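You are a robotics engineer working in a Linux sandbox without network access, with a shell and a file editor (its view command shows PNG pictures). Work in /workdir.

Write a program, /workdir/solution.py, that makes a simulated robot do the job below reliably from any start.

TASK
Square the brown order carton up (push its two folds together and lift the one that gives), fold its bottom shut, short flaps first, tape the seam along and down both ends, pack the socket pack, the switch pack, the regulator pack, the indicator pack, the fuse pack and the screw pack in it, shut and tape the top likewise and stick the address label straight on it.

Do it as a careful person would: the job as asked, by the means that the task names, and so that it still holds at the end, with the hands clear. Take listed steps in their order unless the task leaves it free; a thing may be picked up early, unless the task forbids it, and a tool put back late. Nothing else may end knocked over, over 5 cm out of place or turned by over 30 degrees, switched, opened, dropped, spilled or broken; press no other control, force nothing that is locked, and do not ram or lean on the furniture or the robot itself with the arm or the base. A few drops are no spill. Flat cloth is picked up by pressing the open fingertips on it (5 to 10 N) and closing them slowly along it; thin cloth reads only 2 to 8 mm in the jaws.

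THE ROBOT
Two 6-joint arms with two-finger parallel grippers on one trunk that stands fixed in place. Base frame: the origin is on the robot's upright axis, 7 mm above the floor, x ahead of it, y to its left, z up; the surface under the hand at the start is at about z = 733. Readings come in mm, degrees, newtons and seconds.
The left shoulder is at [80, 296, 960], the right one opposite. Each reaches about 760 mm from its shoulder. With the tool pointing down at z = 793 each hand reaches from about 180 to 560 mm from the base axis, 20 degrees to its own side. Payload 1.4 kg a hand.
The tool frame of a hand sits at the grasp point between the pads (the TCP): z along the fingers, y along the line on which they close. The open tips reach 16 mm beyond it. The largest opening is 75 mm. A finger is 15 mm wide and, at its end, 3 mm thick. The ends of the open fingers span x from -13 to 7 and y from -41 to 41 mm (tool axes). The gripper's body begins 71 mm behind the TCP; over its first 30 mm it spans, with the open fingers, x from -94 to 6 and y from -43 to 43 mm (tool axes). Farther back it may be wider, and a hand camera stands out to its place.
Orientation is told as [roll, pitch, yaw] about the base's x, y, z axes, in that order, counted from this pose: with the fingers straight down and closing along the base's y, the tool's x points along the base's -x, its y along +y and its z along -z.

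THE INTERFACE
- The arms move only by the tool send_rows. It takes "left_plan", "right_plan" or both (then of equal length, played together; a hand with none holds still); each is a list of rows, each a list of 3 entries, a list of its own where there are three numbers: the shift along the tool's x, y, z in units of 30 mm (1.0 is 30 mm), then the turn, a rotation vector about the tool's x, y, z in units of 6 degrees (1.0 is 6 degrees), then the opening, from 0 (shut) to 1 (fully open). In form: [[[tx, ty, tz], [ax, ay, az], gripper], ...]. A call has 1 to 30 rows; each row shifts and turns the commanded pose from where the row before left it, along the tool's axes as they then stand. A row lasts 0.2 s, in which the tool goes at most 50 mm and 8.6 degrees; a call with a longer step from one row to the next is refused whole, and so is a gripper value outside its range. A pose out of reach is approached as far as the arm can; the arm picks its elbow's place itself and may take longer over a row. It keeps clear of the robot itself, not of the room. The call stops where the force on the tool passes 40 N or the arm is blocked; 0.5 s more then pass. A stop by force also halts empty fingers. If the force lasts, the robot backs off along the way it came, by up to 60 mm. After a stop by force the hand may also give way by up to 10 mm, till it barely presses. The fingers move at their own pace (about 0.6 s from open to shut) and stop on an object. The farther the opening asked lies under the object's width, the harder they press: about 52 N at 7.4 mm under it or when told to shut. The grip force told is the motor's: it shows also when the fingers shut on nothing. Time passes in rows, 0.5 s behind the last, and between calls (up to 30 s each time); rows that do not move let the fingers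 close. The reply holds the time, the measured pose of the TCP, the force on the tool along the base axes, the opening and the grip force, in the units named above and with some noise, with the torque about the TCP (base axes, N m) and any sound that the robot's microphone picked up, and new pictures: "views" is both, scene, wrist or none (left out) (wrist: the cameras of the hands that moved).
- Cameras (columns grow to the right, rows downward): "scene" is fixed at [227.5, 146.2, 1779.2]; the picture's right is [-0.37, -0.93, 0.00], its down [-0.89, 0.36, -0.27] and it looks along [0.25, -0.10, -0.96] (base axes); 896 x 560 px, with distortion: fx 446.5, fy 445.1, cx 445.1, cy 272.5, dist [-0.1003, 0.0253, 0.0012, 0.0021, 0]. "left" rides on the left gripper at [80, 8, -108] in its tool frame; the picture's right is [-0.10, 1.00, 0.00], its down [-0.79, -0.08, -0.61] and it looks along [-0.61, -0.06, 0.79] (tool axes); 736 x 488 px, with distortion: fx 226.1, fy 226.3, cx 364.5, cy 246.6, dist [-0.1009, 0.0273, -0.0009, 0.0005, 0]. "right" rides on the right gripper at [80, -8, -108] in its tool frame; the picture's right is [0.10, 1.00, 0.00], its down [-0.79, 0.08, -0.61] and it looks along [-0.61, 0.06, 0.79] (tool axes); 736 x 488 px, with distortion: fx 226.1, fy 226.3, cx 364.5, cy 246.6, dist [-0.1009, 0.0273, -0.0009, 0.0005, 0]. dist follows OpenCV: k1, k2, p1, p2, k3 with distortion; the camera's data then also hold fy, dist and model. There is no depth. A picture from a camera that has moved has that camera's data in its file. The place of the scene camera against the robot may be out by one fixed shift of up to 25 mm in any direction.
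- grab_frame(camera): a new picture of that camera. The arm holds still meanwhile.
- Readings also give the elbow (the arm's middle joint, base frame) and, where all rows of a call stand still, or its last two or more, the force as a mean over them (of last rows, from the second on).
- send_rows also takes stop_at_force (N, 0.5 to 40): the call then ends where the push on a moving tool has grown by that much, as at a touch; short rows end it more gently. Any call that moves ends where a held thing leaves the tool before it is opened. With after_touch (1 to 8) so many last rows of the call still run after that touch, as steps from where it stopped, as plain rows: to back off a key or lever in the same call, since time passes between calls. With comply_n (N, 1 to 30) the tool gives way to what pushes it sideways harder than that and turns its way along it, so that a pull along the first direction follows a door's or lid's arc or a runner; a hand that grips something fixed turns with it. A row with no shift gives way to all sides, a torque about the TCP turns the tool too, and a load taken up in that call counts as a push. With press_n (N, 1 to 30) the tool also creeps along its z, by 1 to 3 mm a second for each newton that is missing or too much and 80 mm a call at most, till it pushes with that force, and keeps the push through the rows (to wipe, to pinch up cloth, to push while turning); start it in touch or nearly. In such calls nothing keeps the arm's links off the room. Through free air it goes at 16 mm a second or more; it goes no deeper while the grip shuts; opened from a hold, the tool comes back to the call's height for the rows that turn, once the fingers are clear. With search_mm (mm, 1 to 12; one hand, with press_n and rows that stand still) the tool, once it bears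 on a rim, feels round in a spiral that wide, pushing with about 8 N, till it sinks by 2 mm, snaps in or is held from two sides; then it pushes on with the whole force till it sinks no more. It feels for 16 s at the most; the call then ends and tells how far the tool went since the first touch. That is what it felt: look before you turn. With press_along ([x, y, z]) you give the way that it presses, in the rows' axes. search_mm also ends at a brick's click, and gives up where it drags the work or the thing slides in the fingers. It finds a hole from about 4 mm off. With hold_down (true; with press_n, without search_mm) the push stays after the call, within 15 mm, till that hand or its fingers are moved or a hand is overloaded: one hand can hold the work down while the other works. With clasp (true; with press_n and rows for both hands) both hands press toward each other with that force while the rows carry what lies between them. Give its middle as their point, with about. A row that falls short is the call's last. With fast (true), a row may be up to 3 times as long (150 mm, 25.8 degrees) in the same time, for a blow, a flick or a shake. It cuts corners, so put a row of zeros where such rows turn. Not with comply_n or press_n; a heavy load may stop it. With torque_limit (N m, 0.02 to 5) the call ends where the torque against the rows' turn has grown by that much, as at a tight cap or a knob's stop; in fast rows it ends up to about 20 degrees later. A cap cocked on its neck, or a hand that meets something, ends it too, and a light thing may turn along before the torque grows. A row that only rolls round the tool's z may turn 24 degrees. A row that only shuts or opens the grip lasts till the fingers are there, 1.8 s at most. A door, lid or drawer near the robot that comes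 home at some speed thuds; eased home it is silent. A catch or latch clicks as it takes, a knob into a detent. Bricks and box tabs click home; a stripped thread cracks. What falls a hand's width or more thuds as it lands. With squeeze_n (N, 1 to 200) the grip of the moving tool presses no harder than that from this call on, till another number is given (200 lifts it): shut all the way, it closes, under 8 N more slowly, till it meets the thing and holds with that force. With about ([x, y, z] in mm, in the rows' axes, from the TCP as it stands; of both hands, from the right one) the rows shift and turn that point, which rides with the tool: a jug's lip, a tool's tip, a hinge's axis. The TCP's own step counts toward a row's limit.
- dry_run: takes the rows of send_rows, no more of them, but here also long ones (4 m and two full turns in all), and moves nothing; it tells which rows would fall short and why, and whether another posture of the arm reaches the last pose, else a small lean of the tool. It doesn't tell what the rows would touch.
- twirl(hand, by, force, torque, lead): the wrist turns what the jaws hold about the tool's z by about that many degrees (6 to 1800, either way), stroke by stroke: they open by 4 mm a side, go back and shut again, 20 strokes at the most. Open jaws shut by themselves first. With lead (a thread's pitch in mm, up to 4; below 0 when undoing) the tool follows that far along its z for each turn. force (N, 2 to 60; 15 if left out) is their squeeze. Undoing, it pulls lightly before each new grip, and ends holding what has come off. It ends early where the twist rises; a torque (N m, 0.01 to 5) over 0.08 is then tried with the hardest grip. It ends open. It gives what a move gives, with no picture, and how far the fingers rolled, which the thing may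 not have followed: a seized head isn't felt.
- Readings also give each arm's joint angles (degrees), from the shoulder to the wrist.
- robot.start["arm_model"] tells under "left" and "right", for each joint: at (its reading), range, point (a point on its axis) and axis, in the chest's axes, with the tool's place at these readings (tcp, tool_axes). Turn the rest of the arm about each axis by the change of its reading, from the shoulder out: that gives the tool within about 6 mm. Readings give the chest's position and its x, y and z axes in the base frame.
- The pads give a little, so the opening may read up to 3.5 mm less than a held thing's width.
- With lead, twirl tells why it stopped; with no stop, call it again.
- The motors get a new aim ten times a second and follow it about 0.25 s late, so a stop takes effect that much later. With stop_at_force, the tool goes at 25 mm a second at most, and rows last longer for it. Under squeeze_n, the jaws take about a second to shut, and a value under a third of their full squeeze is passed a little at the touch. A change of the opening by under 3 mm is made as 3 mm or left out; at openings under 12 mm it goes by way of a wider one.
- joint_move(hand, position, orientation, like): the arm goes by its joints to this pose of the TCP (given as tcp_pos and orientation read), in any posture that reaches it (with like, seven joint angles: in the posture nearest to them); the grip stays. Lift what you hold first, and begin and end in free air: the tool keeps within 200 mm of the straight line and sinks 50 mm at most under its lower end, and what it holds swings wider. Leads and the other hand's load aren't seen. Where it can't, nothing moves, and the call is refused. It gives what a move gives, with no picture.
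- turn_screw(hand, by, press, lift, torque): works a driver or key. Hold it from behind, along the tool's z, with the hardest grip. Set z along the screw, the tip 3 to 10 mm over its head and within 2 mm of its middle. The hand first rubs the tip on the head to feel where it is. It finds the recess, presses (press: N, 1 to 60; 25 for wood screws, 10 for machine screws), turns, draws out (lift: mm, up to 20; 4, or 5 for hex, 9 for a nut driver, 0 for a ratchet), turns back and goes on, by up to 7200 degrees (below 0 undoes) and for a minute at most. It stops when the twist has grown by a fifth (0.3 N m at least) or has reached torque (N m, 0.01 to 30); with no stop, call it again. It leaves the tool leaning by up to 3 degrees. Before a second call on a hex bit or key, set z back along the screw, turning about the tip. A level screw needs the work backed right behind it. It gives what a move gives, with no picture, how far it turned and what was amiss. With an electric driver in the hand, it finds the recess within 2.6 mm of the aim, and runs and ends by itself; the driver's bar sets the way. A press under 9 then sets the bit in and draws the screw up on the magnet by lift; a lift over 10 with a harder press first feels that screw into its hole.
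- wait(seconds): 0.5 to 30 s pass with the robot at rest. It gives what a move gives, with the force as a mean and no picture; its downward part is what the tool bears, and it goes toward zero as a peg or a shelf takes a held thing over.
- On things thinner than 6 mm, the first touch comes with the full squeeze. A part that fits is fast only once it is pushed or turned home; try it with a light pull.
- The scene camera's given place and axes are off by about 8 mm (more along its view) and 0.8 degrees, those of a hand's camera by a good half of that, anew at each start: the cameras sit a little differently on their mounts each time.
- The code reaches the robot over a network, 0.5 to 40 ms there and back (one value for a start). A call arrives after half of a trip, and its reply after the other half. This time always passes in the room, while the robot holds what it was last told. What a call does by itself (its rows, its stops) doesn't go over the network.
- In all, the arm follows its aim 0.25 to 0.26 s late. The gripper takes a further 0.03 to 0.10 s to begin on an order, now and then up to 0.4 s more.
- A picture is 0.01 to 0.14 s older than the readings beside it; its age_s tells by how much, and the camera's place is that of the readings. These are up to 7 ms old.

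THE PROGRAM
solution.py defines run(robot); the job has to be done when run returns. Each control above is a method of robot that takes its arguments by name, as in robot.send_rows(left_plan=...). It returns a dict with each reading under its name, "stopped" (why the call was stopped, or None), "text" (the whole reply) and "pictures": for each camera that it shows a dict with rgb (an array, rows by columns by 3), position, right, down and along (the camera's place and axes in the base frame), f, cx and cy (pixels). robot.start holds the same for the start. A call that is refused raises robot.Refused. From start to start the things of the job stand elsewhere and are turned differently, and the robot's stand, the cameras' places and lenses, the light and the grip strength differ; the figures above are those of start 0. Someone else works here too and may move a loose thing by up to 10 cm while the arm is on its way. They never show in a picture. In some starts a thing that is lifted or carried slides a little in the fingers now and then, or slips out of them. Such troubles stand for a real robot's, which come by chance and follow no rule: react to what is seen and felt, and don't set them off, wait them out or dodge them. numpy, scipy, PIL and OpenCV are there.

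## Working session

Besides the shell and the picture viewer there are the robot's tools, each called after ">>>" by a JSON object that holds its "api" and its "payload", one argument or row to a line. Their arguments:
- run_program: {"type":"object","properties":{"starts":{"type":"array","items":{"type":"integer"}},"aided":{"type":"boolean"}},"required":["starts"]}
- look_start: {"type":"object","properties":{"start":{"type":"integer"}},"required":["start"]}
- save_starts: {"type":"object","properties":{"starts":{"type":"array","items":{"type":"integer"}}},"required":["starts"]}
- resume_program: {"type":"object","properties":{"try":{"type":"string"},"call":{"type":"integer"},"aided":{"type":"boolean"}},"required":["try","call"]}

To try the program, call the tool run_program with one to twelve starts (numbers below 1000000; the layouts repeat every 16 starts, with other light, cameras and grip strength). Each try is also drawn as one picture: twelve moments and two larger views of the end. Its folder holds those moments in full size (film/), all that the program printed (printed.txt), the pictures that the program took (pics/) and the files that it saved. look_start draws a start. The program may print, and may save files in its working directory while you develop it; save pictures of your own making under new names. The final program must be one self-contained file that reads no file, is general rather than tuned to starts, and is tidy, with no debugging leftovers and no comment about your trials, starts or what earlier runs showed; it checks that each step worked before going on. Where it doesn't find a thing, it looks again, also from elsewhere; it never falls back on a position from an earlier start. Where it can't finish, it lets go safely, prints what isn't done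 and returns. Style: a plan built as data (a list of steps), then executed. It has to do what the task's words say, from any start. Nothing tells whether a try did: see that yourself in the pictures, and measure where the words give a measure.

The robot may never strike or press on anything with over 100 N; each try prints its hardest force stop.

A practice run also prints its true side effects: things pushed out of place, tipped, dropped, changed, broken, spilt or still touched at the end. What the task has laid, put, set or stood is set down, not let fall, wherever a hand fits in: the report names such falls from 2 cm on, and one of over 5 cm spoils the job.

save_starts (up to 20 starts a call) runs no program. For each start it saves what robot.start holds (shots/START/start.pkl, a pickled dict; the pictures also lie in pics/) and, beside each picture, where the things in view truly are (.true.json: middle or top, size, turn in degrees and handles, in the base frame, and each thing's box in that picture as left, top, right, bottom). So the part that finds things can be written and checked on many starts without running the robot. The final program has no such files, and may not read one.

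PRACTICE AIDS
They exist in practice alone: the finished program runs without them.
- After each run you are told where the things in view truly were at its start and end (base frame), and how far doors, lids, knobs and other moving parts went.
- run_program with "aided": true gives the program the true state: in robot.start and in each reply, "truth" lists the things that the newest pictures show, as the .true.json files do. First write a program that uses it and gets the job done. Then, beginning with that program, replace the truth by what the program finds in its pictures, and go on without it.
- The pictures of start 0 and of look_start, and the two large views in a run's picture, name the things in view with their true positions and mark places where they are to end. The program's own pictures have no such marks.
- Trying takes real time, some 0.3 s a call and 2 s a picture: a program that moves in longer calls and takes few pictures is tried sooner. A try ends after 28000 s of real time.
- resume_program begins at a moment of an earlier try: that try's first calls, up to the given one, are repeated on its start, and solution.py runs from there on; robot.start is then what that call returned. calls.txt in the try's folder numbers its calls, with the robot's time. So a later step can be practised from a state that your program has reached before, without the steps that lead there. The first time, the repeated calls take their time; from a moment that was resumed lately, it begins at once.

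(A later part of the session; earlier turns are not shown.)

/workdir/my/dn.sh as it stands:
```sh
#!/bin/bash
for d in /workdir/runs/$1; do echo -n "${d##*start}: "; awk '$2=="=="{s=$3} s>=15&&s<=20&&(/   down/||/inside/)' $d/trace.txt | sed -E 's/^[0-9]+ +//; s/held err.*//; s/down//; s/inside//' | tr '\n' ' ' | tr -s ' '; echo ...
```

```bash
cd /workdir && cat src/g_carton.py
```

```text
# ---------------------------------------------------------------- squaring the carton up

FLAT_MIDDLE = vec(0, -75, 0)


def is_flat(world):
    return world.stance == LYING and world.carton.x[3] < 25


def flat_path(job):
    """The places through which the flat carton slides to where it is squared up, clear of the board."""
    world = job.world
    origin, axes = world.carton.pose()
    start, end = origin + axes @ FLAT_MIDDLE, job.station + 70 * EY + FLAT_MIDDLE
    foot, facing = world.board.pose()
    path = []
    for t in np.linspace(0, 1, 9):
        yaw = wrap(world.carton.x[2]) * (1 - t)
        x = vec(*(start + t * (end - start) - rot(EZ, yaw) @ FLAT_MIDDLE)[:2], yaw, 2)
        x[:2] -= facing[:2, 0] * max(0, ((world.carton.corners(x) - foot) @ facing[:, 0]).max() + 25) * (0 < t < 1)
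        path.append(x)
    return path


def work_zone(job):
    """Shapes that cover all that the carton and the hands sweep over, low on the table."""
    zone = [job.station + block(*bounds) for bounds in ((-140, 140, -205, 200), (-85, 90, 0, 305), (-25, 95, -290, 350))]
    zone.append(tape_place(job) * (1, 1, 0) + prism(disc(0, 0, 150), 0, 1))
    return zone + [job.world.carton.corners(x) for x in (flat_path(job) if is_flat(job.world) else [None])]


def slide_flat(job):
    """Slides the flat carton to the station under two fingertips."""
    world, carton = job.world, job.world.carton
    for _ in range(5):
        job.find(carton)
        path = flat_path(job)
        if norm((path[0] - path[-1])[:2]) < 15 and abs(path[0][2]) < 6:
            return
        if any(in_the_way(job, thing) for thing in (world.gun, *world.packs)):
            park_gun(job)
            gather_packs(job, True)
            continue
        path = [x for x in path if abs(x[2] - path[0][2]) < 80]
        spots = sorted((vec(0, 35, 9), vec(0, -185, 9)), key=lambda spot: -spot[1] * cs(path[len(path) // 2][2])[0])

        def stroke(hand, skew, pitch, turn):
            spot = spots[HANDS.index(hand)] + SIDE[hand] * skew * EX
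            points = [origin + axes @ spot for origin, axes in map(world.pose, path)]
            ways = [Way(point, aim(bearing(point - shoulder(hand)) - SIDE[hand] * turn, pitch), PAD, 0,
                        1.4 * unit(point - last) - 4 * EZ) for last, point in zip(points[:1] + points, points)]
            first, last = (way.but(force=NOTHING) for way in (ways[0], ways[-1]))
            return [first.but(45 * EZ), first, *ways, last, last.but(45 * EZ)]

        strokes = job.easiest_pair(stroke, (0, 40, -40, 80, -80), [*itertools.product((62, 52, 44, 38), (15, 0))], enough=12)
        job.travel(**{hand: ways[0] for hand, ways in strokes.items()})
        job.move(12, **strokes)
        carton.x = path[-1]
    raise Trouble("the flat carton does not slide")


def square_up(job):
    """Pushes the two folds together, lifts the right one, and bends the creases past square."""
    carton = job.world.carton
    if is_flat(job.world):
        slide_flat(job)
    pose = carton.pose()
    back = vec(0, 13, 15)

    def left(u, z, push=0):
        return Way(vec(0, u, z), rot(EX, -36) @ tool(vec(.1, 0, -1), -EX), TIP, 0,
                   -push * EY - (z < 3) * (1 + .1 * push) * EZ).on(*pose)

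    def right(u, z, push=0, against=115, lean=20, out=.1):
        return Way(vec(0, u, z), rot(EX, lean) @ tool(vec(out, 0, -1), -EX), back, 20,
                   push * unit(vec(0, against - u, 4 - z))).on(*pose)

    def span():
        return norm(job.left.point() - job.right.point())

    if is_flat(job.world):
        job.travel(left=left(127, 60), right=right(-274, 60))
        job.move(15, left=left(123, 2), right=right(-271, 7))
        job.move(5, left=left(119, 2, 5), right=right(-262, 7, 5))
        job.move(8, right=right(-250, 70, 5))
        flat = span()
        for push in range(9, 28, 3):
            job.move(5, left=left(118, 2, push), right=right(-250, 70, push))
            print('   push', push, round(flat, 1), round(span(), 1), angles())  #DEV
            if span() < 335:
                raise Trouble("a finger slid off the carton's fold")
            if span() < flat - 5:
                break
        else:
            raise Trouble("the carton does not open")
        carton.x[3] = 25
    elif carton.x[3] < 65:
        c, s = cs(carton.x[3])
        job.travel(left=left(135, 60), right=right(-130 - 150 * c, 150 * s + 50, lean=25))
        job.move(10, left=left(121, 2), right=right(-120 - 150 * c, 150 * s + 2, lean=25))
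    shift = 0
    if carton.x[3] < 65:
        for opening, shift, z in ((35, 5, 2), (55, 5, 2), (65, -5, 14), (80, -35, 14), (95, -65, 14)):
            c, s = cs(opening)
            if opening > carton.x[3]:
                job.move(8, left=left(115 + shift - (z - 2) * c / s, z, 2 / s),
                         right=right(shift - 110 - 150 * c, 150 * s + 2, 2 / s, shift + 110, 2.5 + opening / 2, .2))
        job.move(right=job.right.goal.but(force=-4 * EZ), left=job.left.goal.but(force=NOTHING))
        job.move(15, left=[left(shift + 141, 18), left(shift + 176, 94), left(shift + 256, 144)])
    else:
        c, s = cs(carton.x[3])
        top = right(-103 - 150 * c, 150 * s + 7, lean=50, out=.2)
        job.travel(right=top.but(40 * EZ))
        job.move(10, right=[top, top.but(force=-4 * EZ)])
    for opening, push in ((105, 4), (115, 3), (125, 3), (137, 3), (125, 1.5), (110, 1), (95, 0)):
        c, s = cs(opening)
        job.move(8, right=right(shift - 110 - 150 * c, 150 * s + 6, lean=50, out=.2).but(force=-push * EZ))
        if opening > 135:
            job.wait(6)
    job.move(right=job.right.goal.but(50 * EZ))
    job.world.stand(LYING, carton.x[:3] + .7 * shift * pose[1][:, 1])
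    job.find(carton)
    if abs(carton.x[3] - 90) > 12:
        raise Trouble("the carton does not stand square")


# ---------------------------------------------------------------- turning and shifting the carton

# For each stance: where the fingertips clasp an end wall, how far the carton reaches from the robot,
# and the height of the point that will be its middle after the turn.
CLASPS = {LYING: (vec(12, 0, 108), 128.5, WIDE), UPTURNED: (vec(0, 0, 128), WIDE, 100), TIPPED: (vec(22, 0, 108), 85, WIDE)}


def roll_over(job, stance):
    """Clasps the end walls with four fingertips and gives the carton a quarter turn away from the robot.
    The fingers stay nearly level all the way: steeper ones slide on the card."""
    world, carton = job.world, job.world.carton
    if world.stance > stance:
        return
    spot, far, middle = CLASPS[stance]
    start, end = carton.x[:3].copy(), job.station + (spot[2] - middle - spot[0]) * EX

    def clasp(turn, up=0, push=0, gap=0):
        (c, s), way = cs(turn), rot(EY, 29 + turn) @ EX
        point, slant = vec(spot[0], 0, spot[2] * c + (far - spot[0]) * s + up), min(.45, -.23 / way[2])
        return {hand: Way(point + side * (LONG + gap) * EY,
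                          rot(EZ, side * gap / 6) @ tool(way * slant - side * math.sqrt(1 - slant ** 2) * EY, way),
                          TIP - 4 * EX, 56, -side * push * EY).on(*world.pose(start + (end - start) * turn / 90))
                for hand, side in SIDE.items()}

    def follow(speed, *clasps):
        job.move(speed, 4, **{hand: [ways[hand] for ways in clasps] for hand in HANDS})

    job.travel(**clasp(0, gap=28))
    follow(8, clasp(0, gap=-2), clasp(0, push=7))
    print('   span', round(norm(job.left.point() - job.right.point())), angles())  #DEV
    if abs(norm(job.left.point() - job.right.point()) - 2 * LONG) > 15:
        raise Trouble("the hands missed the carton's end walls")
    follow(10, *(clasp(turn, 18, 7) for turn in range(0, 91, 15)))
    print('   turned', *[a.point() - a.goal.point for a in job.arm.values()], walls())  #DEV
    world.stand(stance + 1, job.station)
    follow(5, clasp(90, push=7), clasp(90))
    follow(10, clasp(90, gap=20), clasp(90, 15, gap=35))
    job.find(carton)


def tape_place(job):
    return vec(job.station[0], .4 * job.station[1] - 15, 57)


def packing_place(job):
    return vec(job.station[0] - 15, 75, 0)


def place_carton(job, goal, near=12, straight=5):
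    """Slides and turns the standing carton, pinched between a fingertip of each hand."""
    world, carton = job.world, job.world.carton
    grip, lag = 4 + .7 * len(set(world.packs) - set(world.things)), NOTHING
    for slips in range(6):
        start, end = carton.x[:3].copy(), goal.copy()
        if norm((goal - start)[:2]) < near + 2 * slips and abs(goal[2] - start[2]) < straight + slips:
            return
        if (start[2] - 30) * (goal[2] - 30) < 0 and abs(start[2] - 30) > 5:
            end = vec(*max(start, goal, key=lambda x: x[2])[:2], 30)
        end += lag * (lag * (end - start) > 0)
        out, half, spots = ((EY, LONG, (-25 * EX, NOTHING, 25 * EX)) if start[2] + end[2] < 60
                            else (EX, WIDE, (45 * EY, 20 * EY, 70 * EY)))

        def pinch(hand, spot, pitch, slant, twist):
            def way(t, off, push=0):
                origin, axes = world.pose(start + (end - start) * t)
                normal = SIDE[hand] * axes @ out
                point = origin + axes @ spot + (half + 3 + off) * normal + (rim(world) - 18) * EZ
                turn = np.clip(wrap(bearing(point - shoulder(hand)) - bearing(-normal)), -slant, slant)
                return Way(point, aim(bearing(-normal) + turn, pitch, twist), TIP, 0, -push * normal)

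            return [way(0, 30), way(0, 0), *(way(t, 0, grip) for t in np.linspace(0, 1, 5)), way(1, 0), way(1, 30)]

        options = [*itertools.product((13,), (20, 32, 44, 56), (0, 90, -90)),
                   *itertools.product((28, 20, 40), (25, 38, 50), (0,))]
        ways = job.easiest_pair(pinch, spots, options, carton, enough=9)
        job.travel(**{hand: ways[hand][0] for hand in HANDS})
        job.move(8, 4, **ways)
        carton.x[:3] = end
        job.find(carton)
        lag = np.clip(end - carton.x[:3], -10, 10)
    raise Trouble("the carton does not go to its place")


def bring_carton(job, place):
    place_carton(job, place(job))


# ---------------------------------------------------------------- folding the flaps

def rim(world):
    return UPRIGHT_RIM if world.stance == UPRIGHT else UPTURNED_RIM


def fold_flaps(job, short):
    """Bends two facing flaps in together, so that their pushes cancel, and holds them until the creases have set."""
    carton = job.world.carton
    first, out, half, height = (4, EY, LONG, rim(job.world)) if short else (6, EX, WIDE, rim(job.world) + BOARD)
    last, most = (149, 7) if short else (88, 14)

    def way(hand, fold, push=0, off=0):
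        (c, s), outward = cs(fold), SIDE[hand] * out
        normal, (level, down) = outward * c + EZ * s, cs(30 + .27 * fold)
        R = (tool(.15 * EX - outward * level - EZ * down, outward) if short
             else aim({"left": -85, "right": 65}[hand] - carton.x[2], 13))
        point = outward * (half - BOARD / 2) + height * EZ + 58 * (EZ * c - outward * s) + (5 + off) * normal
        return Way(point, R, TIP, 0, -push * normal).on(*carton.pose())

    def reached(hand):
        origin, axes = carton.pose()
        tip = (job.arm[hand].point() - origin) @ axes
        return bearing((tip[2] - height, half - BOARD / 2 - SIDE[hand] * tip @ out)) + 5

    def bend(hands, fold):
        push = np.full(len(hands), 3.0 if short else 5.0)
        job.move(10, **{hand: way(hand, fold) for hand in hands})
        fold = min(last, fold + 10)
        for _ in range(55):
            job.move(6, **{hand: way(hand, fold, force) for hand, force in zip(hands, push)})
            lag = fold - vec(*map(reached, hands))
            trace('fold', fold, *push, *lag, *[v for h in hands for t in [(job.arm[h].point() - carton.pose()[0]) @ carton.pose()[1]] for v in (math.hypot(t[2] - height, half - SIDE[h] * t @ out), t @ cross(EZ, out))])  #DEV
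            if abs(lag).max() > 35:
                raise Trouble("a finger slid off its flap")
            lag += (lag.mean() - lag) * max(0, cs(fold)[0]) ** 2
            if fold >= last - 9 * short and ((lag < 7) & (fold == last) | (push == most)).all():
                break
            push = np.clip(push + .15 * lag, 1, most)
            fold = min(last, fold + 12 * (lag.mean() < (7 if push.max() < 9 else 4) or fold > 125))
        if min(map(reached, hands)) < last - (40 if short else 12):
            raise Trouble("a flap does not give")
        if not short:
            job.move(5, **{hand: way(hand, 90, 12) for hand in hands})
        print('   held', push, vec(*map(reached, hands)), angles())  #DEV

    place_carton(job, job.station if short else tape_place(job), 20, 6)
    start = dict(zip(HANDS, np.clip(folds(job, first), 0, last / 2) if job.world.loose else carton.x[first:]))
    job.travel(**{hand: way(hand, start[hand], off=28) for hand in HANDS})
    job.world.loose = first, first + 1
    if abs(start["left"] - start["right"]) < 25:
        bend(HANDS, min(start.values()))
    else:
        for hand in sorted(HANDS, key=start.get, reverse=True):
            bend([hand], start[hand])
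    job.wait(30)
    job.move(10, **{hand: [way(hand, last - 25, 1), *(way(hand, fold) for fold in range(last - 45, 35, -20)),
                           way(hand, 40, off=30)] for hand in HANDS})
    carton.x[first:first + 2] = 90 if short else 55
    if folds(job, first).min() < (62 if short else 35):
        raise Trouble("a flap sprang back")
    settle(job)


def folds(job, first):
    """Looks how far a pair of flaps is folded."""
    job.world.loose = first, first + 1
    job.find(job.world.carton)
    return job.world.carton.x[first:first + 2].copy()


def settle(job):
    """From now on the flaps count as standing where they were last seen."""
    job.world.loose = ()
    job.world.carton.x[4:] = np.minimum(job.world.carton.x[4:], 90)


# ---------------------------------------------------------------- taping

ROLLER = vec(233, -33, 30)


def tape_seam(job):
    """Holds the long flaps shut with the left hand and rolls tape up one end, along the seam and down the other."""
    world, carton, gun = job.world, job.world.carton, job.world.gun
    top = rim(world) + 2 * BOARD

    def roller(along, up, lean, push=NOTHING, across=0):
        c, s = cs(lean)
        seat, axes = gun.seat(), np.array([(0, -s, -c), (0, -c, s), (-1, 0, 0)]).T
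        return Way(vec(across, along, top + up), axes @ seat.R, (ROLLER - seat.p) @ seat.R, 0, push).on(*carton.pose())

    def roll(stops, push):
        """Gives the number of times that tape was heard to come off the roll."""
        origin, axes = carton.pose()
        across = 0
        for along, up, lean in stops:
            off = (job.right.point() - origin) @ axes - (0, along, top + up)
            across = np.clip(across - .5 * off[0], -10, 10)
            give = abs(unit(push)) * np.clip(off, -9, 9)
            stuck = norm(off - give) > 19
            job.move(5, 2, right=roller(along + give[1], up + give[2], lean, push / (1 + stuck), across))
            trace('roll', along, up, *((job.right.point() - origin) @ axes - (0, along, top + up)))  #DEV
            if abs((job.right.point() - origin) @ axes - (0, along, top + up)).max() > 30:
                raise Trouble("the roller left the seam")
        heard, job.heard = job.heard, ""
        return heard.count("rip")

    def astride(up, grip, push):
        return Way(vec(0, 20, top + 2 + up), aim(-90, 37), PAD, grip, -push * EZ).on(*carton.pose())

    def aside(along, azimuth, pitch, twist):
        way = Way(vec(60, along, top + 2), aim(azimuth - carton.x[2], pitch, twist), TIP, 0).on(*carton.pose())
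        return [way.but(25 * EZ), way, way.but(force=-12 * EZ)]

    place_carton(job, tape_place(job), 24, 8)
    park_gun(job)
    take_gun(job, TAPING[0])
    before = carton.x.copy()
    gauge_seat(job, gun, job.approach(carton, left=job.gaze("left", carton.pose()[0] + top * EZ), right=roller(-165, 0, 8)))
    if abs(carton.x - before).max() < 5:
        carton.x = before
    job.travel(left=astride(85, 75, 0))
    job.move(8, left=[astride(35, 75, 0), astride(22, 60, 4), astride(10, 52, 8), astride(0, 49, 14)])
    print('   shut', job.left.point() - job.left.goal.point, angles())  #DEV
    if abs(job.left.point()[2] - job.left.goal.point[2]) > 10:
        raise Trouble("the long flaps do not shut")

    job.heard, wall = "", LONG + 13
    job.move(10, right=roller(-140, -52, 10))
    job.move(5, 2, right=roller(-wall, -52, 10, EY))
    rips = EX * roll([(-wall, up, 12.5 + up / 20) for up in range(-52, -9, 7)], 4.5 * EY)
    job.move(5, 2, right=[roller(-wall, -10, 12), roller(-129, 8, 12), roller(-118, 19, 12), roller(-102, 18, 12),
                          roller(-102, 13, 12, -EZ)])
    rips += EY * roll([(along, 13, 17 + along / 20) for along in range(-102, -20, 6)], -5 * EZ)
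    job.move(10, left=[astride(0, 49, 0), astride(25, 0, 0).but(20 * carton.pose()[1][:, 1])])
    hold = job.easiest("left", aside, [(20, -80, 35, -90), (50, -90, 35, -90), (70, -95, 35, -90)])
    job.move(12, left=hold)
    rips += EY * roll([(along, 13, 22 + .27 * along) for along in range(-21, 106, 6)], -5 * EZ)
    job.move(5, 2, right=[roller(107, 13, 50), roller(122, 19, 53), roller(139, 8, 56), roller(138, -17, 56),
                          roller(wall, -17, 56, -EY)])
    rips += EZ * roll([(wall, up, 56) for up in range(-18, -55, -6)], -4.5 * EY)
    job.move(5, 2, right=[roller(wall, -54, 48, -2 * EY), roller(wall + 1, -54, 40, -2 * EY), roller(wall + 5, -54, 34),
                          roller(150, -45, 40), roller(150, 45, 40)])
    job.taped, cut = job.taped + rips, "snap" in job.heard
    print('   tape %d %d %d' % tuple(rips), cut)  #DEV
    job.move(12, left=[hold[1], hold[0].but(30 * EZ)])
    carton.x[6:] = 90
    job.go_home("left")
    put(job, gun, gun.source)
    if folds(job, 6).min() < 75 or not cut:
        raise Trouble("the tape does not hold the flaps")
    if min(job.taped - (2, 11, 2)) < 0:
        raise Trouble("the tape has not stuck all the way")
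    job.taped = NOTHING
    settle(job)
```

```bash
cd /workdir && awk '$2=="=="{s=$3} s==22' runs/085_start59/trace.txt | cut -c1-160 | head -52; echo; awk '$2=="=="{s=$3} s==22' runs/085_start52/trace.txt | cut -c1-160 | tail -12
```

```text
377 == 22 fold the short top flaps t922 real 1107
380      fold 10.0 3.0 3.0 -1.2 -2.1 59.9 3.4 60.2 0.7 lw88 lb90 lt9 rt11
381      fold 22.0 2.8 2.8 5.5 4.6 58.3 -0.4 55.7 -2.7 lw88 rb90 lt14 rt16
382      fold 34.0 3.5 3.5 5.6 2.8 55.9 1.3 54.5 -0.9 lw88 rb90 lt25 rt29
383      fold 46.0 4.2 4.1 3.8 0.8 56.5 0.5 54.7 -0.1 lw88 rb90 lt38 rt41
384      fold 58.0 4.7 4.3 3.4 1.2 57.2 0.1 55.4 0.1 lw88 lt50 rt53
385      fold 70.0 5.1 4.5 4.2 -0.6 58.2 -0.5 56.1 0.0 lw88 lt62 rt68
386      fold 82.0 5.7 4.5 0.5 -2.9 58.4 -0.9 55.9 0.0 lw88 rb90 lt80 rt84
387      fold 94.0 5.8 4.0 -2.1 -1.0 57.4 -1.1 55.8 -0.3 lw88 lb90 lt97 rt95
388      fold 106.0 5.5 3.9 -0.7 -4.0 55.1 3.8 57.9 2.6 lw87 lb90 rb90 lt108 rt111
389      fold 118.0 5.4 3.3 10.0 0.1 57.3 -4.8 58.0 1.4 lw87 lb90 rb90 lt108 rt119
390      fold 130.0 6.9 3.3 21.7 -2.0 53.6 -12.3 59.7 3.5 lw87 rb90 lt108 rt133
391      fold 142.0 7.0 3.0 33.3 -0.4 51.9 -15.7 59.8 1.9 lw87 lb90 rb90 lt108 rt143
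392      fold 149.0 7.0 3.0 40.3 0.1 52.3 -15.8 58.5 0.9 lw87 lb90 rb90 lt108 rt150
392 fold the short top flaps: a finger slid off its flap
405    see carton [457 14 -3 93 49 49 0 0] d [0 -0 -0] 0.71  
405    see tape [397 -286 -69] d [-2 -2 0] 0.65 err [2 -3 1] 
405    see label [725 -303 -20] d [0 1 0] 0.89 err [0 -2 0] 
407    see carton [456 14 -2 92 49 49 0 0] d [-1 0 0] 0.74 err [0 -4 -0] lw87 rb90 lt63 rt82
410      fold 58.7 3.0 3.0 -8.1 -9.4 56.7 6.1 54.3 10.6 lw87 rb90 lt64 rt82
411      fold 70.7 1.8 1.6 -3.6 -6.5 57.2 5.4 54.5 6.3 lw87 rb90 lt72 rt82
412      fold 82.7 1.2 1.0 -0.8 -2.7 57.4 4.4 55.3 4.3 lw87 rb90 lt82 rt85
413      fold 94.7 1.1 1.0 1.0 -1.9 57.3 4.3 55.8 3.9 lw87 rb90 lt94 rt97
414      fold 106.7 1.2 1.0 3.7 1.3 58.2 1.4 59.9 0.2 lw87 lb90 rb90 lt104 rt106
415      fold 118.7 1.8 1.2 11.5 2.0 61.4 -6.1 60.0 -1.3 lw87 lb90 rb90 lt108 rt118
416      fold 130.7 3.5 1.5 22.5 4.3 59.5 -14.3 58.6 -1.2 lw87 lb90 rb90 lt108 rt128
417      fold 142.7 6.9 2.1 33.6 1.4 54.3 -20.9 58.3 0.0 lw87 lb90 rb90 lt108 rt142
418      fold 149.0 7.0 2.4 39.7 1.4 54.3 -20.8 58.9 0.9 lw87 lb90 rb90 lt108 rt148
418 fold the short top flaps: a finger slid off its flap
431    see carton [457 14 -2 92 49 49 0 0] d [1 -0 -0] 0.71  
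431    see tape [397 -286 -69] d [-0 -0 0] 0.64 err [1 -3 1] 
431    see label [725 -303 -20] d [-0 -0 0] 0.89 err [-0 -2 0] 
433    see carton [456 14 -2 92 49 49 0 0] d [-1 -0 0] 0.74 err [0 -4 -1] lw87 rb90 lt64 rt84
436      fold 58.8 3.0 3.0 -8.3 -8.8 57.3 6.7 54.8 9.6 lw87 rb90 lt64 rt84
437      fold 70.8 1.7 1.7 -3.5 -5.8 57.6 6.0 55.3 6.7 lw87 rb90 lt72 rt84
438      fold 82.8 1.2 1.0 -1.8 -3.3 57.7 5.2 55.9 3.6 lw87 rb90 lt84 rt85
439      fold 94.8 1.0 1.0 1.4 -1.1 57.5 5.0 56.0 3.4 lw87 rb90 lt93 rt96
440      fold 106.8 1.2 1.0 3.2 0.7 59.5 2.9 58.5 1.8 lw87 lb90 rb90 lt104 rt106
441      fold 118.8 1.7 1.1 11.1 3.0 61.9 -4.2 59.2 -1.2 lw87 lb90 rb90 lt108 rt117
442      fold 118.8 3.4 1.6 11.3 0.5 60.6 -6.2 58.7 -0.0 lw87 lb90 rb90 lt108 rt120
443      fold 130.8 5.0 1.6 22.9 1.4 56.5 -16.9 59.1 0.1 lw87 lb90 rb90 lt108 rt131
444      fold 142.8 7.0 1.9 33.8 1.7 53.1 -22.3 58.6 -0.3 lw87 lb90 rb90 lt108 rt142
445      fold 149.0 7.0 2.1 39.6 2.4 53.3 -22.2 58.4 -0.2 lw87 lb90 rb90 lt108 rt148
445 fold the short top flaps: a finger slid off its flap
458    see carton [458 13 -3 92 49 49 0 0] d [1 -0 -0] 0.71  
458    see tape [397 -286 -69] d [0 0 -0] 0.64 err [2 -3 1] 
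458    see label [725 -303 -20] d [0 -0 -0] 0.89 err [0 -2 0] 
460    see carton [456 13 -2 92 49 49 0 0] d [-1 -0 0] 0.76 err [0 -4 -1] lw87 rb90 lt65 rt86
463      fold 58.9 3.0 3.0 -8.5 -8.4 57.8 6.0 55.2 9.5 lw87 rb90 lt65 rt86
464      fold 70.9 1.7 1.7 -3.8 -6.7 57.9 5.9 55.3 6.1 lw87 rb90 lt73 rt86
465      fold 82.9 1.1 1.0 -0.6 -3.9 58.1 5.2 56.1 4.5 lw87 rb90 lt82 rt86
466      fold 94.9 1.0 1.0 -0.1 -2.1 58.1 4.9 56.7 3.8 lw87 rb90 lt95 rt97

401      fold 70.0 4.3 4.3 2.5 -0.2 59.5 -2.8 54.5 0.8 lw87 lb90 lt65 rt68
402      fold 82.0 4.7 4.2 -0.1 -1.5 59.7 -3.3 54.7 0.6 lw87 lb90 lt80 rt83
403      fold 94.0 4.7 4.0 -0.3 -2.8 59.1 -3.8 54.3 0.6 lw87 lb90 lt94 rt98
404      fold 106.0 4.6 3.6 -2.6 -2.7 57.0 0.6 59.8 4.6 lw87 lb90 lt110 rt110
405      fold 118.0 4.2 3.2 -6.2 -3.2 57.2 6.0 60.0 4.1 lw87 lb90 lt125 rt122
406      fold 130.0 3.3 2.7 -1.9 -0.6 58.5 3.3 60.4 2.4 lw87 lb90 lt133 rt132
407      fold 142.0 3.0 2.6 0.3 10.1 58.2 1.8 61.5 -1.6 lw87 lb90 lt143 rt133
408      fold 149.0 3.0 4.1 1.1 16.8 57.6 1.0 59.5 -5.0 lw87 lb90 lt149 rt133
409      fold 149.0 3.2 6.7 -0.9 16.9 57.5 1.0 59.7 -5.9 lw87 lb90 lt151 rt133
410      fold 149.0 3.1 7.0 -1.0 16.8 57.5 1.1 59.6 -5.9 lw87 lb90 lt151 rt133
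410    held [3 7] [150 132] lw87 lb90 lt151 rt133
414    see carton [423 21 -1 93 92 92 0 0] d [0 0 -0] 0.70 err [2 -5 0] lw88 lb90 lt92 rt81
```

```bash
cd /workdir && cat my/pk.py; python3 my/pk.py $(ls runs|grep '^08[34]'); for d in runs/085*; do awk '$2=="=="{s=$3} s==20&&(/   down/||/see screw.*held/||/see carton/||/took/)' $d/trace.txt | tail -4 | sed -E 's/^[0-9]+ +//; s/lw.*//' | tr '\n' '|'; echo; done
```

```text
from off import *
for r in sys.argv[1:]:
    T={}; seen={}
    for e in log(r)['shots']:
        c=e['truth'].get('brown order carton')
        if not c or 'job' not in e: continue
        W=loads(e['job']).world
        if W.stance!=UPRIGHT or W.carton.x[4]>50: continue
        x=tpose(e['truth'],W.carton); x[2]=wrap(x[2],180)
        for p in W.packs:
            t=e['truth'].get(p.name)
            if t and p not in W.things:
                v=vec(*((vec(*t['centre'])-x)@rot(EZ,x[2]))[:2],t['foot_top_z'][0]+W.gauge[3]-W.level,t['foot_top_z'][1]+W.gauge[3]-W.level,wrap(t['yaw']-x[2],180))
                seen.setdefault(p.name,[]).append(v)
    print(r,*['%s %s%s'%(n[:3],v[0],'' if abs(v[0]-v[-1])[:4].max()<3 else '->%s'%v[-1]) for n,v in seen.items()])
083_start22 soc [44 22 3 52 -90]->[43 27 3 53 -89] swi [16 -42 7 57 -88]->[17 -51 7 57 -87] reg [-24 15 3 69 2]->[-24 1 3 45 2] ind [-44 -64 7 55 -88] fus [44 -6 40 84 89] scr [-25 1 45 86 1]
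083_start26 soc [41 25 4 54 -89] swi [43 -31 4 54 -90] reg [-26 5 4 50 0] ind [-33 -64 8 36 0] fus [40 1 50 83 -88] scr [-26 -2 46 79 -1]
083_start29 soc [42 21 4 53 -86]->[42 26 4 53 87] swi [18 -48 7 57 -88]->[16 -29 4 59 -88] reg [-26 4 4 50 1]->[-30 24 4 51 12] ind [-33 -53 7 55 -88] fus [43 2 50 88 -89] scr [-25 -1 49 87 -1]
083_start30 soc [44 19 3 52 -90] swi [21 -42 7 57 -88]->[23 -51 7 57 -88] reg [-23 0 3 46 5] ind [-45 -68 7 55 -87] fus [41 0 46 82 -85] scr [-26 1 45 75 -1]
083_start34 soc [42 20 4 52 -87]->[44 23 4 52 -90] swi [41 -32 4 53 -89]->[44 -31 3 53 -90] reg [-23 0 4 49 -2] ind [-35 -64 7 35 1] fus [40 -0 50 82 -88] scr [-25 -8 45 78 -2]
083_start41 soc [44 23 4 53 -89]->[43 33 3 55 88] swi [30 -30 4 70 -90]->[37 -35 4 60 -88] reg [-36 10 4 50 0] ind [-30 -65 7 35 1] fus [45 0 50 88 -88]
083_start42 soc [44 22 4 53 -90] swi [43 -51 8 58 -88] reg [-26 7 4 50 -2] ind [-37 -60 8 36 -3] fus [45 -3 45 83 -90] scr [-21 -1 46 80 -1]
083_start43 soc [41 24 4 53 -90]->[43 29 4 54 -89] swi [43 -26 4 53 89] reg [-24 5 4 50 1] ind [-34 -63 8 36 1] fus [43 -2 50 83 -88] scr [-25 -5 45 79 0]
083_start45 soc [44 27 4 54 -90] swi [43 -31 4 54 -89] reg [-24 4 4 50 -1] ind [-33 -63 7 35 1] fus [45 2 50 83 -89] scr [-21 -6 45 79 -1]
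083_start46 soc [43 19 3 52 -90]->[41 29 6 52 82] swi [11 -29 4 53 86]->[13 -19 3 52 82] reg [-21 38 7 67 -1] ind [-33 -69 7 35 -5] fus [43 -3 50 83 87] scr [-25 -4 50 99 -1]
083_start47 soc [44 22 4 53 -90]->[44 26 4 54 -90] swi [32 -46 8 58 -88]->[37 -50 7 58 -88] reg [-23 8 4 50 -2] ind [-26 -63 7 36 -3] fus [45 -4 42 85 -88] scr [-25 8 46 80 -1]
083_start48 soc [44 25 4 53 -89] swi [44 -28 4 53 -90] reg [-24 5 4 50 -2] ind [-34 -62 7 35 1] fus [44 5 49 83 -88] scr [-21 4 46 79 -1]
084_start0
084_start13
084_start2
084_start3
084_start7
084_start9
took screw pack miss [-2 4 -4] width 39.5 held err [-0 3 -5]|see carton [416 86 -0 93 0 0 0 0] d [2 -2 -0] 0.74 err [2 -3 -1] |see screw [0 0 0] d [0 0 0] 0.00 held err [0 5 -4] |down [-2 2 -1] held err [-1 3 -4]|
took screw pack miss [-2 2 -4] width 39.4 held err [1 1 -3]|see carton [412 86 0 93 0 0 0 -0] d [0 -0 0] 0.78 err [-0 -3 -0] |see screw [0 0 0] d [0 0 0] 0.00 held err [1 3 -4] |down [-3 -0 -3] held err [-1 2 -5]|
took screw pack miss [-2 1 -4] width 39.4 held err [1 -1 -3]|see carton [413 88 -0 93 0 0 0 0] d [-1 2 -0] 0.73 err [0 -1 -0] |see screw [0 0 0] d [0 0 0] 0.00 held err [-0 2 -3] |down [-0 0 -2] held err [-1 2 -4]|
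took screw pack miss [-1 -1 -1] width 39.4 held err [1 5 2]|see carton [420 85 -1 93 0 0 0 0] d [1 -3 1] 0.55 err [2 -5 -0] |see screw [0 0 0] d [0 0 0] 0.00 held err [0 0 -1] |down [-1 -1 5] held err [1 2 1]|
took screw pack miss [0 1 -3] width 39.2 held err [3 -2 3]|see carton [424 81 1 93 -0 0 0 -0] d [-0 0 -0] 0.73 err [0 -4 0] |see screw [0 0 0] d [0 0 0] 0.00 held err [1 3 -3] |down [-0 -1 -1] held err [1 3 -4]|
took screw pack miss [-2 -3 -1] width 39.4 held err [1 -3 -0]|see carton [414 86 -1 93 0 0 0 0] d [-0 1 -0] 0.75 err [-0 -3 -0] |see screw [0 0 0] d [0 0 0] 0.00 held err [2 -2 8] |down [1 -3 7] held err [-0 -2 7]|
took screw pack miss [-4 -3 -3] width 39.5 held err [0 -2 -3]|see carton [411 82 -0 93 -0 0 0 -0] d [0 -1 -0] 0.71 err [4 -3 -0] |see screw [0 0 0] d [0 0 0] 0.00 held err [0 -2 -1] |down [-2 -2 3] held err [-2 -3 -1]|
took screw pack miss [-2 1 -4] width 39.4 held err [-2 1 -3]|see carton [416 86 -0 93 0 0 0 0] d [1 -1 -0] 0.73 err [2 -2 -1] |see screw [0 0 0] d [0 0 0] 0.00 held err [2 2 -4] |down [-3 -2 -2] held err [-1 2 -5]|
took screw pack miss [-2 2 -3] width 39.4 held err [1 0 -2]|see carton [413 82 -0 93 -0 0 0 -0] d [0 -0 0] 0.73 err [1 -2 -1] |see screw [0 0 0] d [0 0 0] 0.00 held err [1 2 -3] |down [-2 -0 -1] held err [-0 2 -3]|
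took screw pack miss [-5 1 -3] width 39.3 held err [-1 4 -2]|see carton [415 80 -0 93 0 0 0 -0] d [1 -2 -0] 0.73 err [1 -3 -1] |see screw [0 0 0] d [0 0 0] 0.00 held err [-1 4 -3] |down [-3 1 -0] held err [-0 3 -3]|
took screw pack miss [-4 4 -0] width 39.5 held err [0 3 -1]|see carton [448 86 2 93 -0 0 0 0] d [-0 -0 -0] 0.79 err [-0 -3 -0] |see screw [0 0 0] d [0 0 0] 0.00 held err [1 10 -2] |down [-2 1 1] held err [-0 8 -2]|
took screw pack miss [-2 1 -3] width 39.4 held err [0 1 -4]|see carton [423 89 -1 93 0 0 0 -0] d [0 -1 -0] 0.71 err [3 -2 -1] |see screw [4 4 1] d [4 4 1] 0.05 held err [0 6 1] |down [1 2 -1] held err [-2 1 -3]|
```

```bash
cd /workdir && for d in runs/085*; do echo -n "${d##*start}: "; awk '$2=="=="{s=$3} (s==8||s==10||s==22||s==24)&&/   held/{h=1; printf "%s ", $0; next} h&&/see carton/{h=0; sub(/.*err [^]]*]/,""); printf "-> %s | ",$0}' $d/trace.txt | sed -E 's/[0-9]+ +held//g; s/lw[0-9]+ //g; s/ [lrfb]b(90|89|88|91)//g' | tr -s ' '; echo; done;  awk '$2=="=="{s=$3} s==24' runs/085_start51/trace.txt | cut -c1-130 | head -60
```

```text
49:  [3 3] [147 150] lb149 rb152 -> rb92 | [5 4] [86 87] rb92 -> bb53 rb92 fb53 | [2 3] [150 150] lt151 rt151 -> lt92 rt92 | [4 5] [88 90] bt90 lt92 rt92 ft90 -> bt53 lt92 rt92 ft53 | 
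50:  [3 4] [149 149] lb151 rb152 -> lb92 rb93 | [4 5] [88 87] lb92 rb93 -> bb53 lb92 rb93 fb53 | [3 3] [149 149] lt150 rt151 -> lt92 rt92 | [5 5] [90 88] bt90 lt91 rt92 ft90 -> bt53 lt91 rt92 ft53 | 
51:  [3 3] [149 152] lb152 rb153 -> lb94 rb93 | [4 5] [88 86] lb94 rb93 -> bb53 lb94 rb93 fb53 | [3 7] [148 134] lt151 rt133 -> lt92 rt81 | [4] [90] bt17 lt92 rt90 ft90 [5] [88] bt90 lt92 rt91 ft90 -> bt53 lt92 rt88 ft53 | 
52:  [3 3] [148 148] lb149 rb151 -> rb92 | [4 5] [88 86] rb92 -> bb53 rb92 fb53 | [3 7] [150 132] lt151 rt133 -> lt92 rt81 | [5 5] [90 88] bt90 lt92 rt91 ft90 -> bt53 lt92 rt87 ft53 | 
53:  [3 3] [151 148] lb153 rb150 -> lb93 | [5 6] [87 85] lb93 -> bb53 lb93 fb53 | [3 3] [147 149] lt147 rt152 -> lt90 rt93 | [4 5] [90 87] bt90 lt90 rt92 ft90 -> bt53 lt90 rt92 ft53 | 
54:  [3 3] [150 149] lb152 rb151 -> lb92 rb92 | [4 5] [87 87] lb92 rb92 -> bb53 lb92 rb92 fb53 | [3 3] [149 150] lt150 rt151 -> lt91 rt92 | [5 5] [89 89] bt90 lt91 rt92 ft90 -> bt53 lt91 rt92 ft53 | 
55:  [3 3] [148 148] lb150 rb151 -> lb92 rb93 | [5 5] [88 86] rb92 -> bb53 rb92 fb53 | [3 3] [148 149] lt149 rt150 -> lt91 rt92 | [5 5] [90 88] bt90 lt91 rt91 ft90 -> bt53 lt91 rt91 ft53 | 
56:  [3 3] [148 151] lb152 rb152 -> lb92 rb93 | [5 5] [88 87] lb92 rb92 -> bb53 lb92 rb92 fb53 | [3 3] [149 151] lt152 rt151 -> lt92 rt92 | [4 5] [90 89] bt90 lt92 rt92 ft90 -> bt53 lt92 rt92 ft53 | 
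57:  [3 3] [150 150] lb152 rb153 -> lb92 rb93 | [5 6] [88 86] lb92 rb93 -> bb53 lb92 rb93 fb53 | [3 3] [150 151] lt151 rt154 -> lt92 rt94 | [4 6] [90 88] bt90 lt92 rt94 ft90 -> bt53 lt92 rt94 ft53 | 
58:  [3 3] [149 150] lb152 rb152 -> lb92 rb93 | [5 5] [87 86] lb92 rb93 -> bb53 lb92 rb93 fb53 | [3 3] [149 151] lt149 rt154 -> lt91 rt94 | [5 5] [90 88] bt90 lt91 rt94 ft90 -> bt53 lt91 rt94 ft53 | 
59:  [3 3] [149 148] lb152 rb150 -> lb92 | [4 5] [87 86] lb92 -> bb53 lb92 fb53 | 
60:  [3 3] [148 147] lb150 rb150 -> ft2 | [4 5] [86 87] -> bb53 fb53 | [3 3] [147 150] lt150 rt150 -> lt91 rt92 | [4 5] [88 89] bt90 lt91 rt91 ft90 -> bt53 lt91 rt91 ft53 | 
447 == 24 fold the long top flaps t1083 real 1357
450      fold 10.0 5.0 5.0 -1.7 2.1 55.2 3.3 56.7 -2.3 lw88 fb90 bt3 lt92 rt80 ft10
451      fold 22.0 5.0 5.0 5.7 3.5 55.0 2.4 57.7 -0.8 lw89 fb90 bt12 lt92 rt81 ft15
452      fold 34.0 5.7 5.7 12.8 6.5 53.9 -2.1 59.9 -1.2 lw90 fb90 bt17 lt92 rt82 ft23
453      fold 34.0 7.3 7.0 12.6 5.7 54.1 -2.1 60.1 -0.9 lw90 fb90 bt18 lt92 rt82 ft24
454      fold 34.0 8.9 8.2 11.1 4.9 54.7 -2.5 60.5 -0.9 lw90 fb90 bt19 lt92 rt82 ft25
455      fold 34.0 10.2 9.3 9.9 3.7 54.4 -2.5 60.8 -0.9 lw90 fb90 bt20 lt92 rt83 ft26
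456      fold 34.0 11.4 10.1 8.2 2.2 54.5 -2.6 61.0 -1.0 lw90 fb90 bt22 lt92 rt83 ft28
457      fold 34.0 12.3 10.8 5.9 1.7 54.4 -2.6 61.0 -0.9 lw90 fb90 bt23 lt92 rt84 ft30
458      fold 46.0 13.0 11.3 -36.4 -1.2 71.9 35.2 63.7 -0.7 lw90 lb90 bt40 lt92 rt89 ft83
458 fold the long top flaps: a finger slid off its flap
471    see carton [413 18 62 92 90 90 44 18] d [3 25 -0] 0.70 err [1 -1 -0] 
471    see tape [568 -307 -82] d [-1 -0 1] 0.64  
471    see label [388 -477 -4] d [0 0 0] 0.83 err [-1 -0 -0] 
475    see carton [425 -10 56 91 90 90 44 18] d [-0 1 -1] 0.68 err [2 -2 -0] lw90 lb90 bt17 lt92 rt86 ft41
477    see carton [424 -8 56 91 90 90 44 18] d [-1 2 0] 0.68 err [1 0 -0] lw90 lb90 bt17 lt92 rt86 ft41
480      fold 54.0 5.0 -10.1 60.0 6.5 lw90 fb90 bt17 lt92 rt88 ft64
481      fold 66.0 3.5 -2.3 60.0 2.9 lw90 fb90 bt17 lt92 rt88 ft68
482      fold 78.0 3.1 4.9 58.9 -2.3 lw90 fb90 bt17 lt92 rt88 ft73
483      fold 88.0 3.9 5.7 57.9 -3.3 lw90 fb90 bt17 lt92 rt89 ft84
484    held [4] [90] lw90 fb90 bt17 lt92 rt90 ft90
486      fold 28.4 5.0 -1.3 55.4 1.8 lw90 fb90 bt28 lt92 rt90 ft90
487      fold 40.4 4.8 -0.5 55.9 2.0 lw90 fb90 bt39 lt92 rt90 ft90
488      fold 52.4 4.7 -1.2 56.2 1.7 lw90 fb90 bt53 lt92 rt90 ft90
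489      fold 64.4 4.5 1.6 61.6 0.2 lw90 fb90 bt63 lt92 rt90 ft90
490      fold 76.4 4.8 1.2 60.6 1.8 lw90 fb90 bt76 lt92 rt90 ft90
491      fold 88.0 5.0 -0.9 61.4 -0.8 bb90 fb90 bt90 lt92 rt90 ft90
492    held [5] [88] bb90 fb90 bt90 lt92 rt91 ft90
497    see carton [424 -8 56 91 90 90 57 59] d [0 -0 0] 0.63 err [1 -0 0] lw90 lb90 bt53 lt92 rt88 ft53
```

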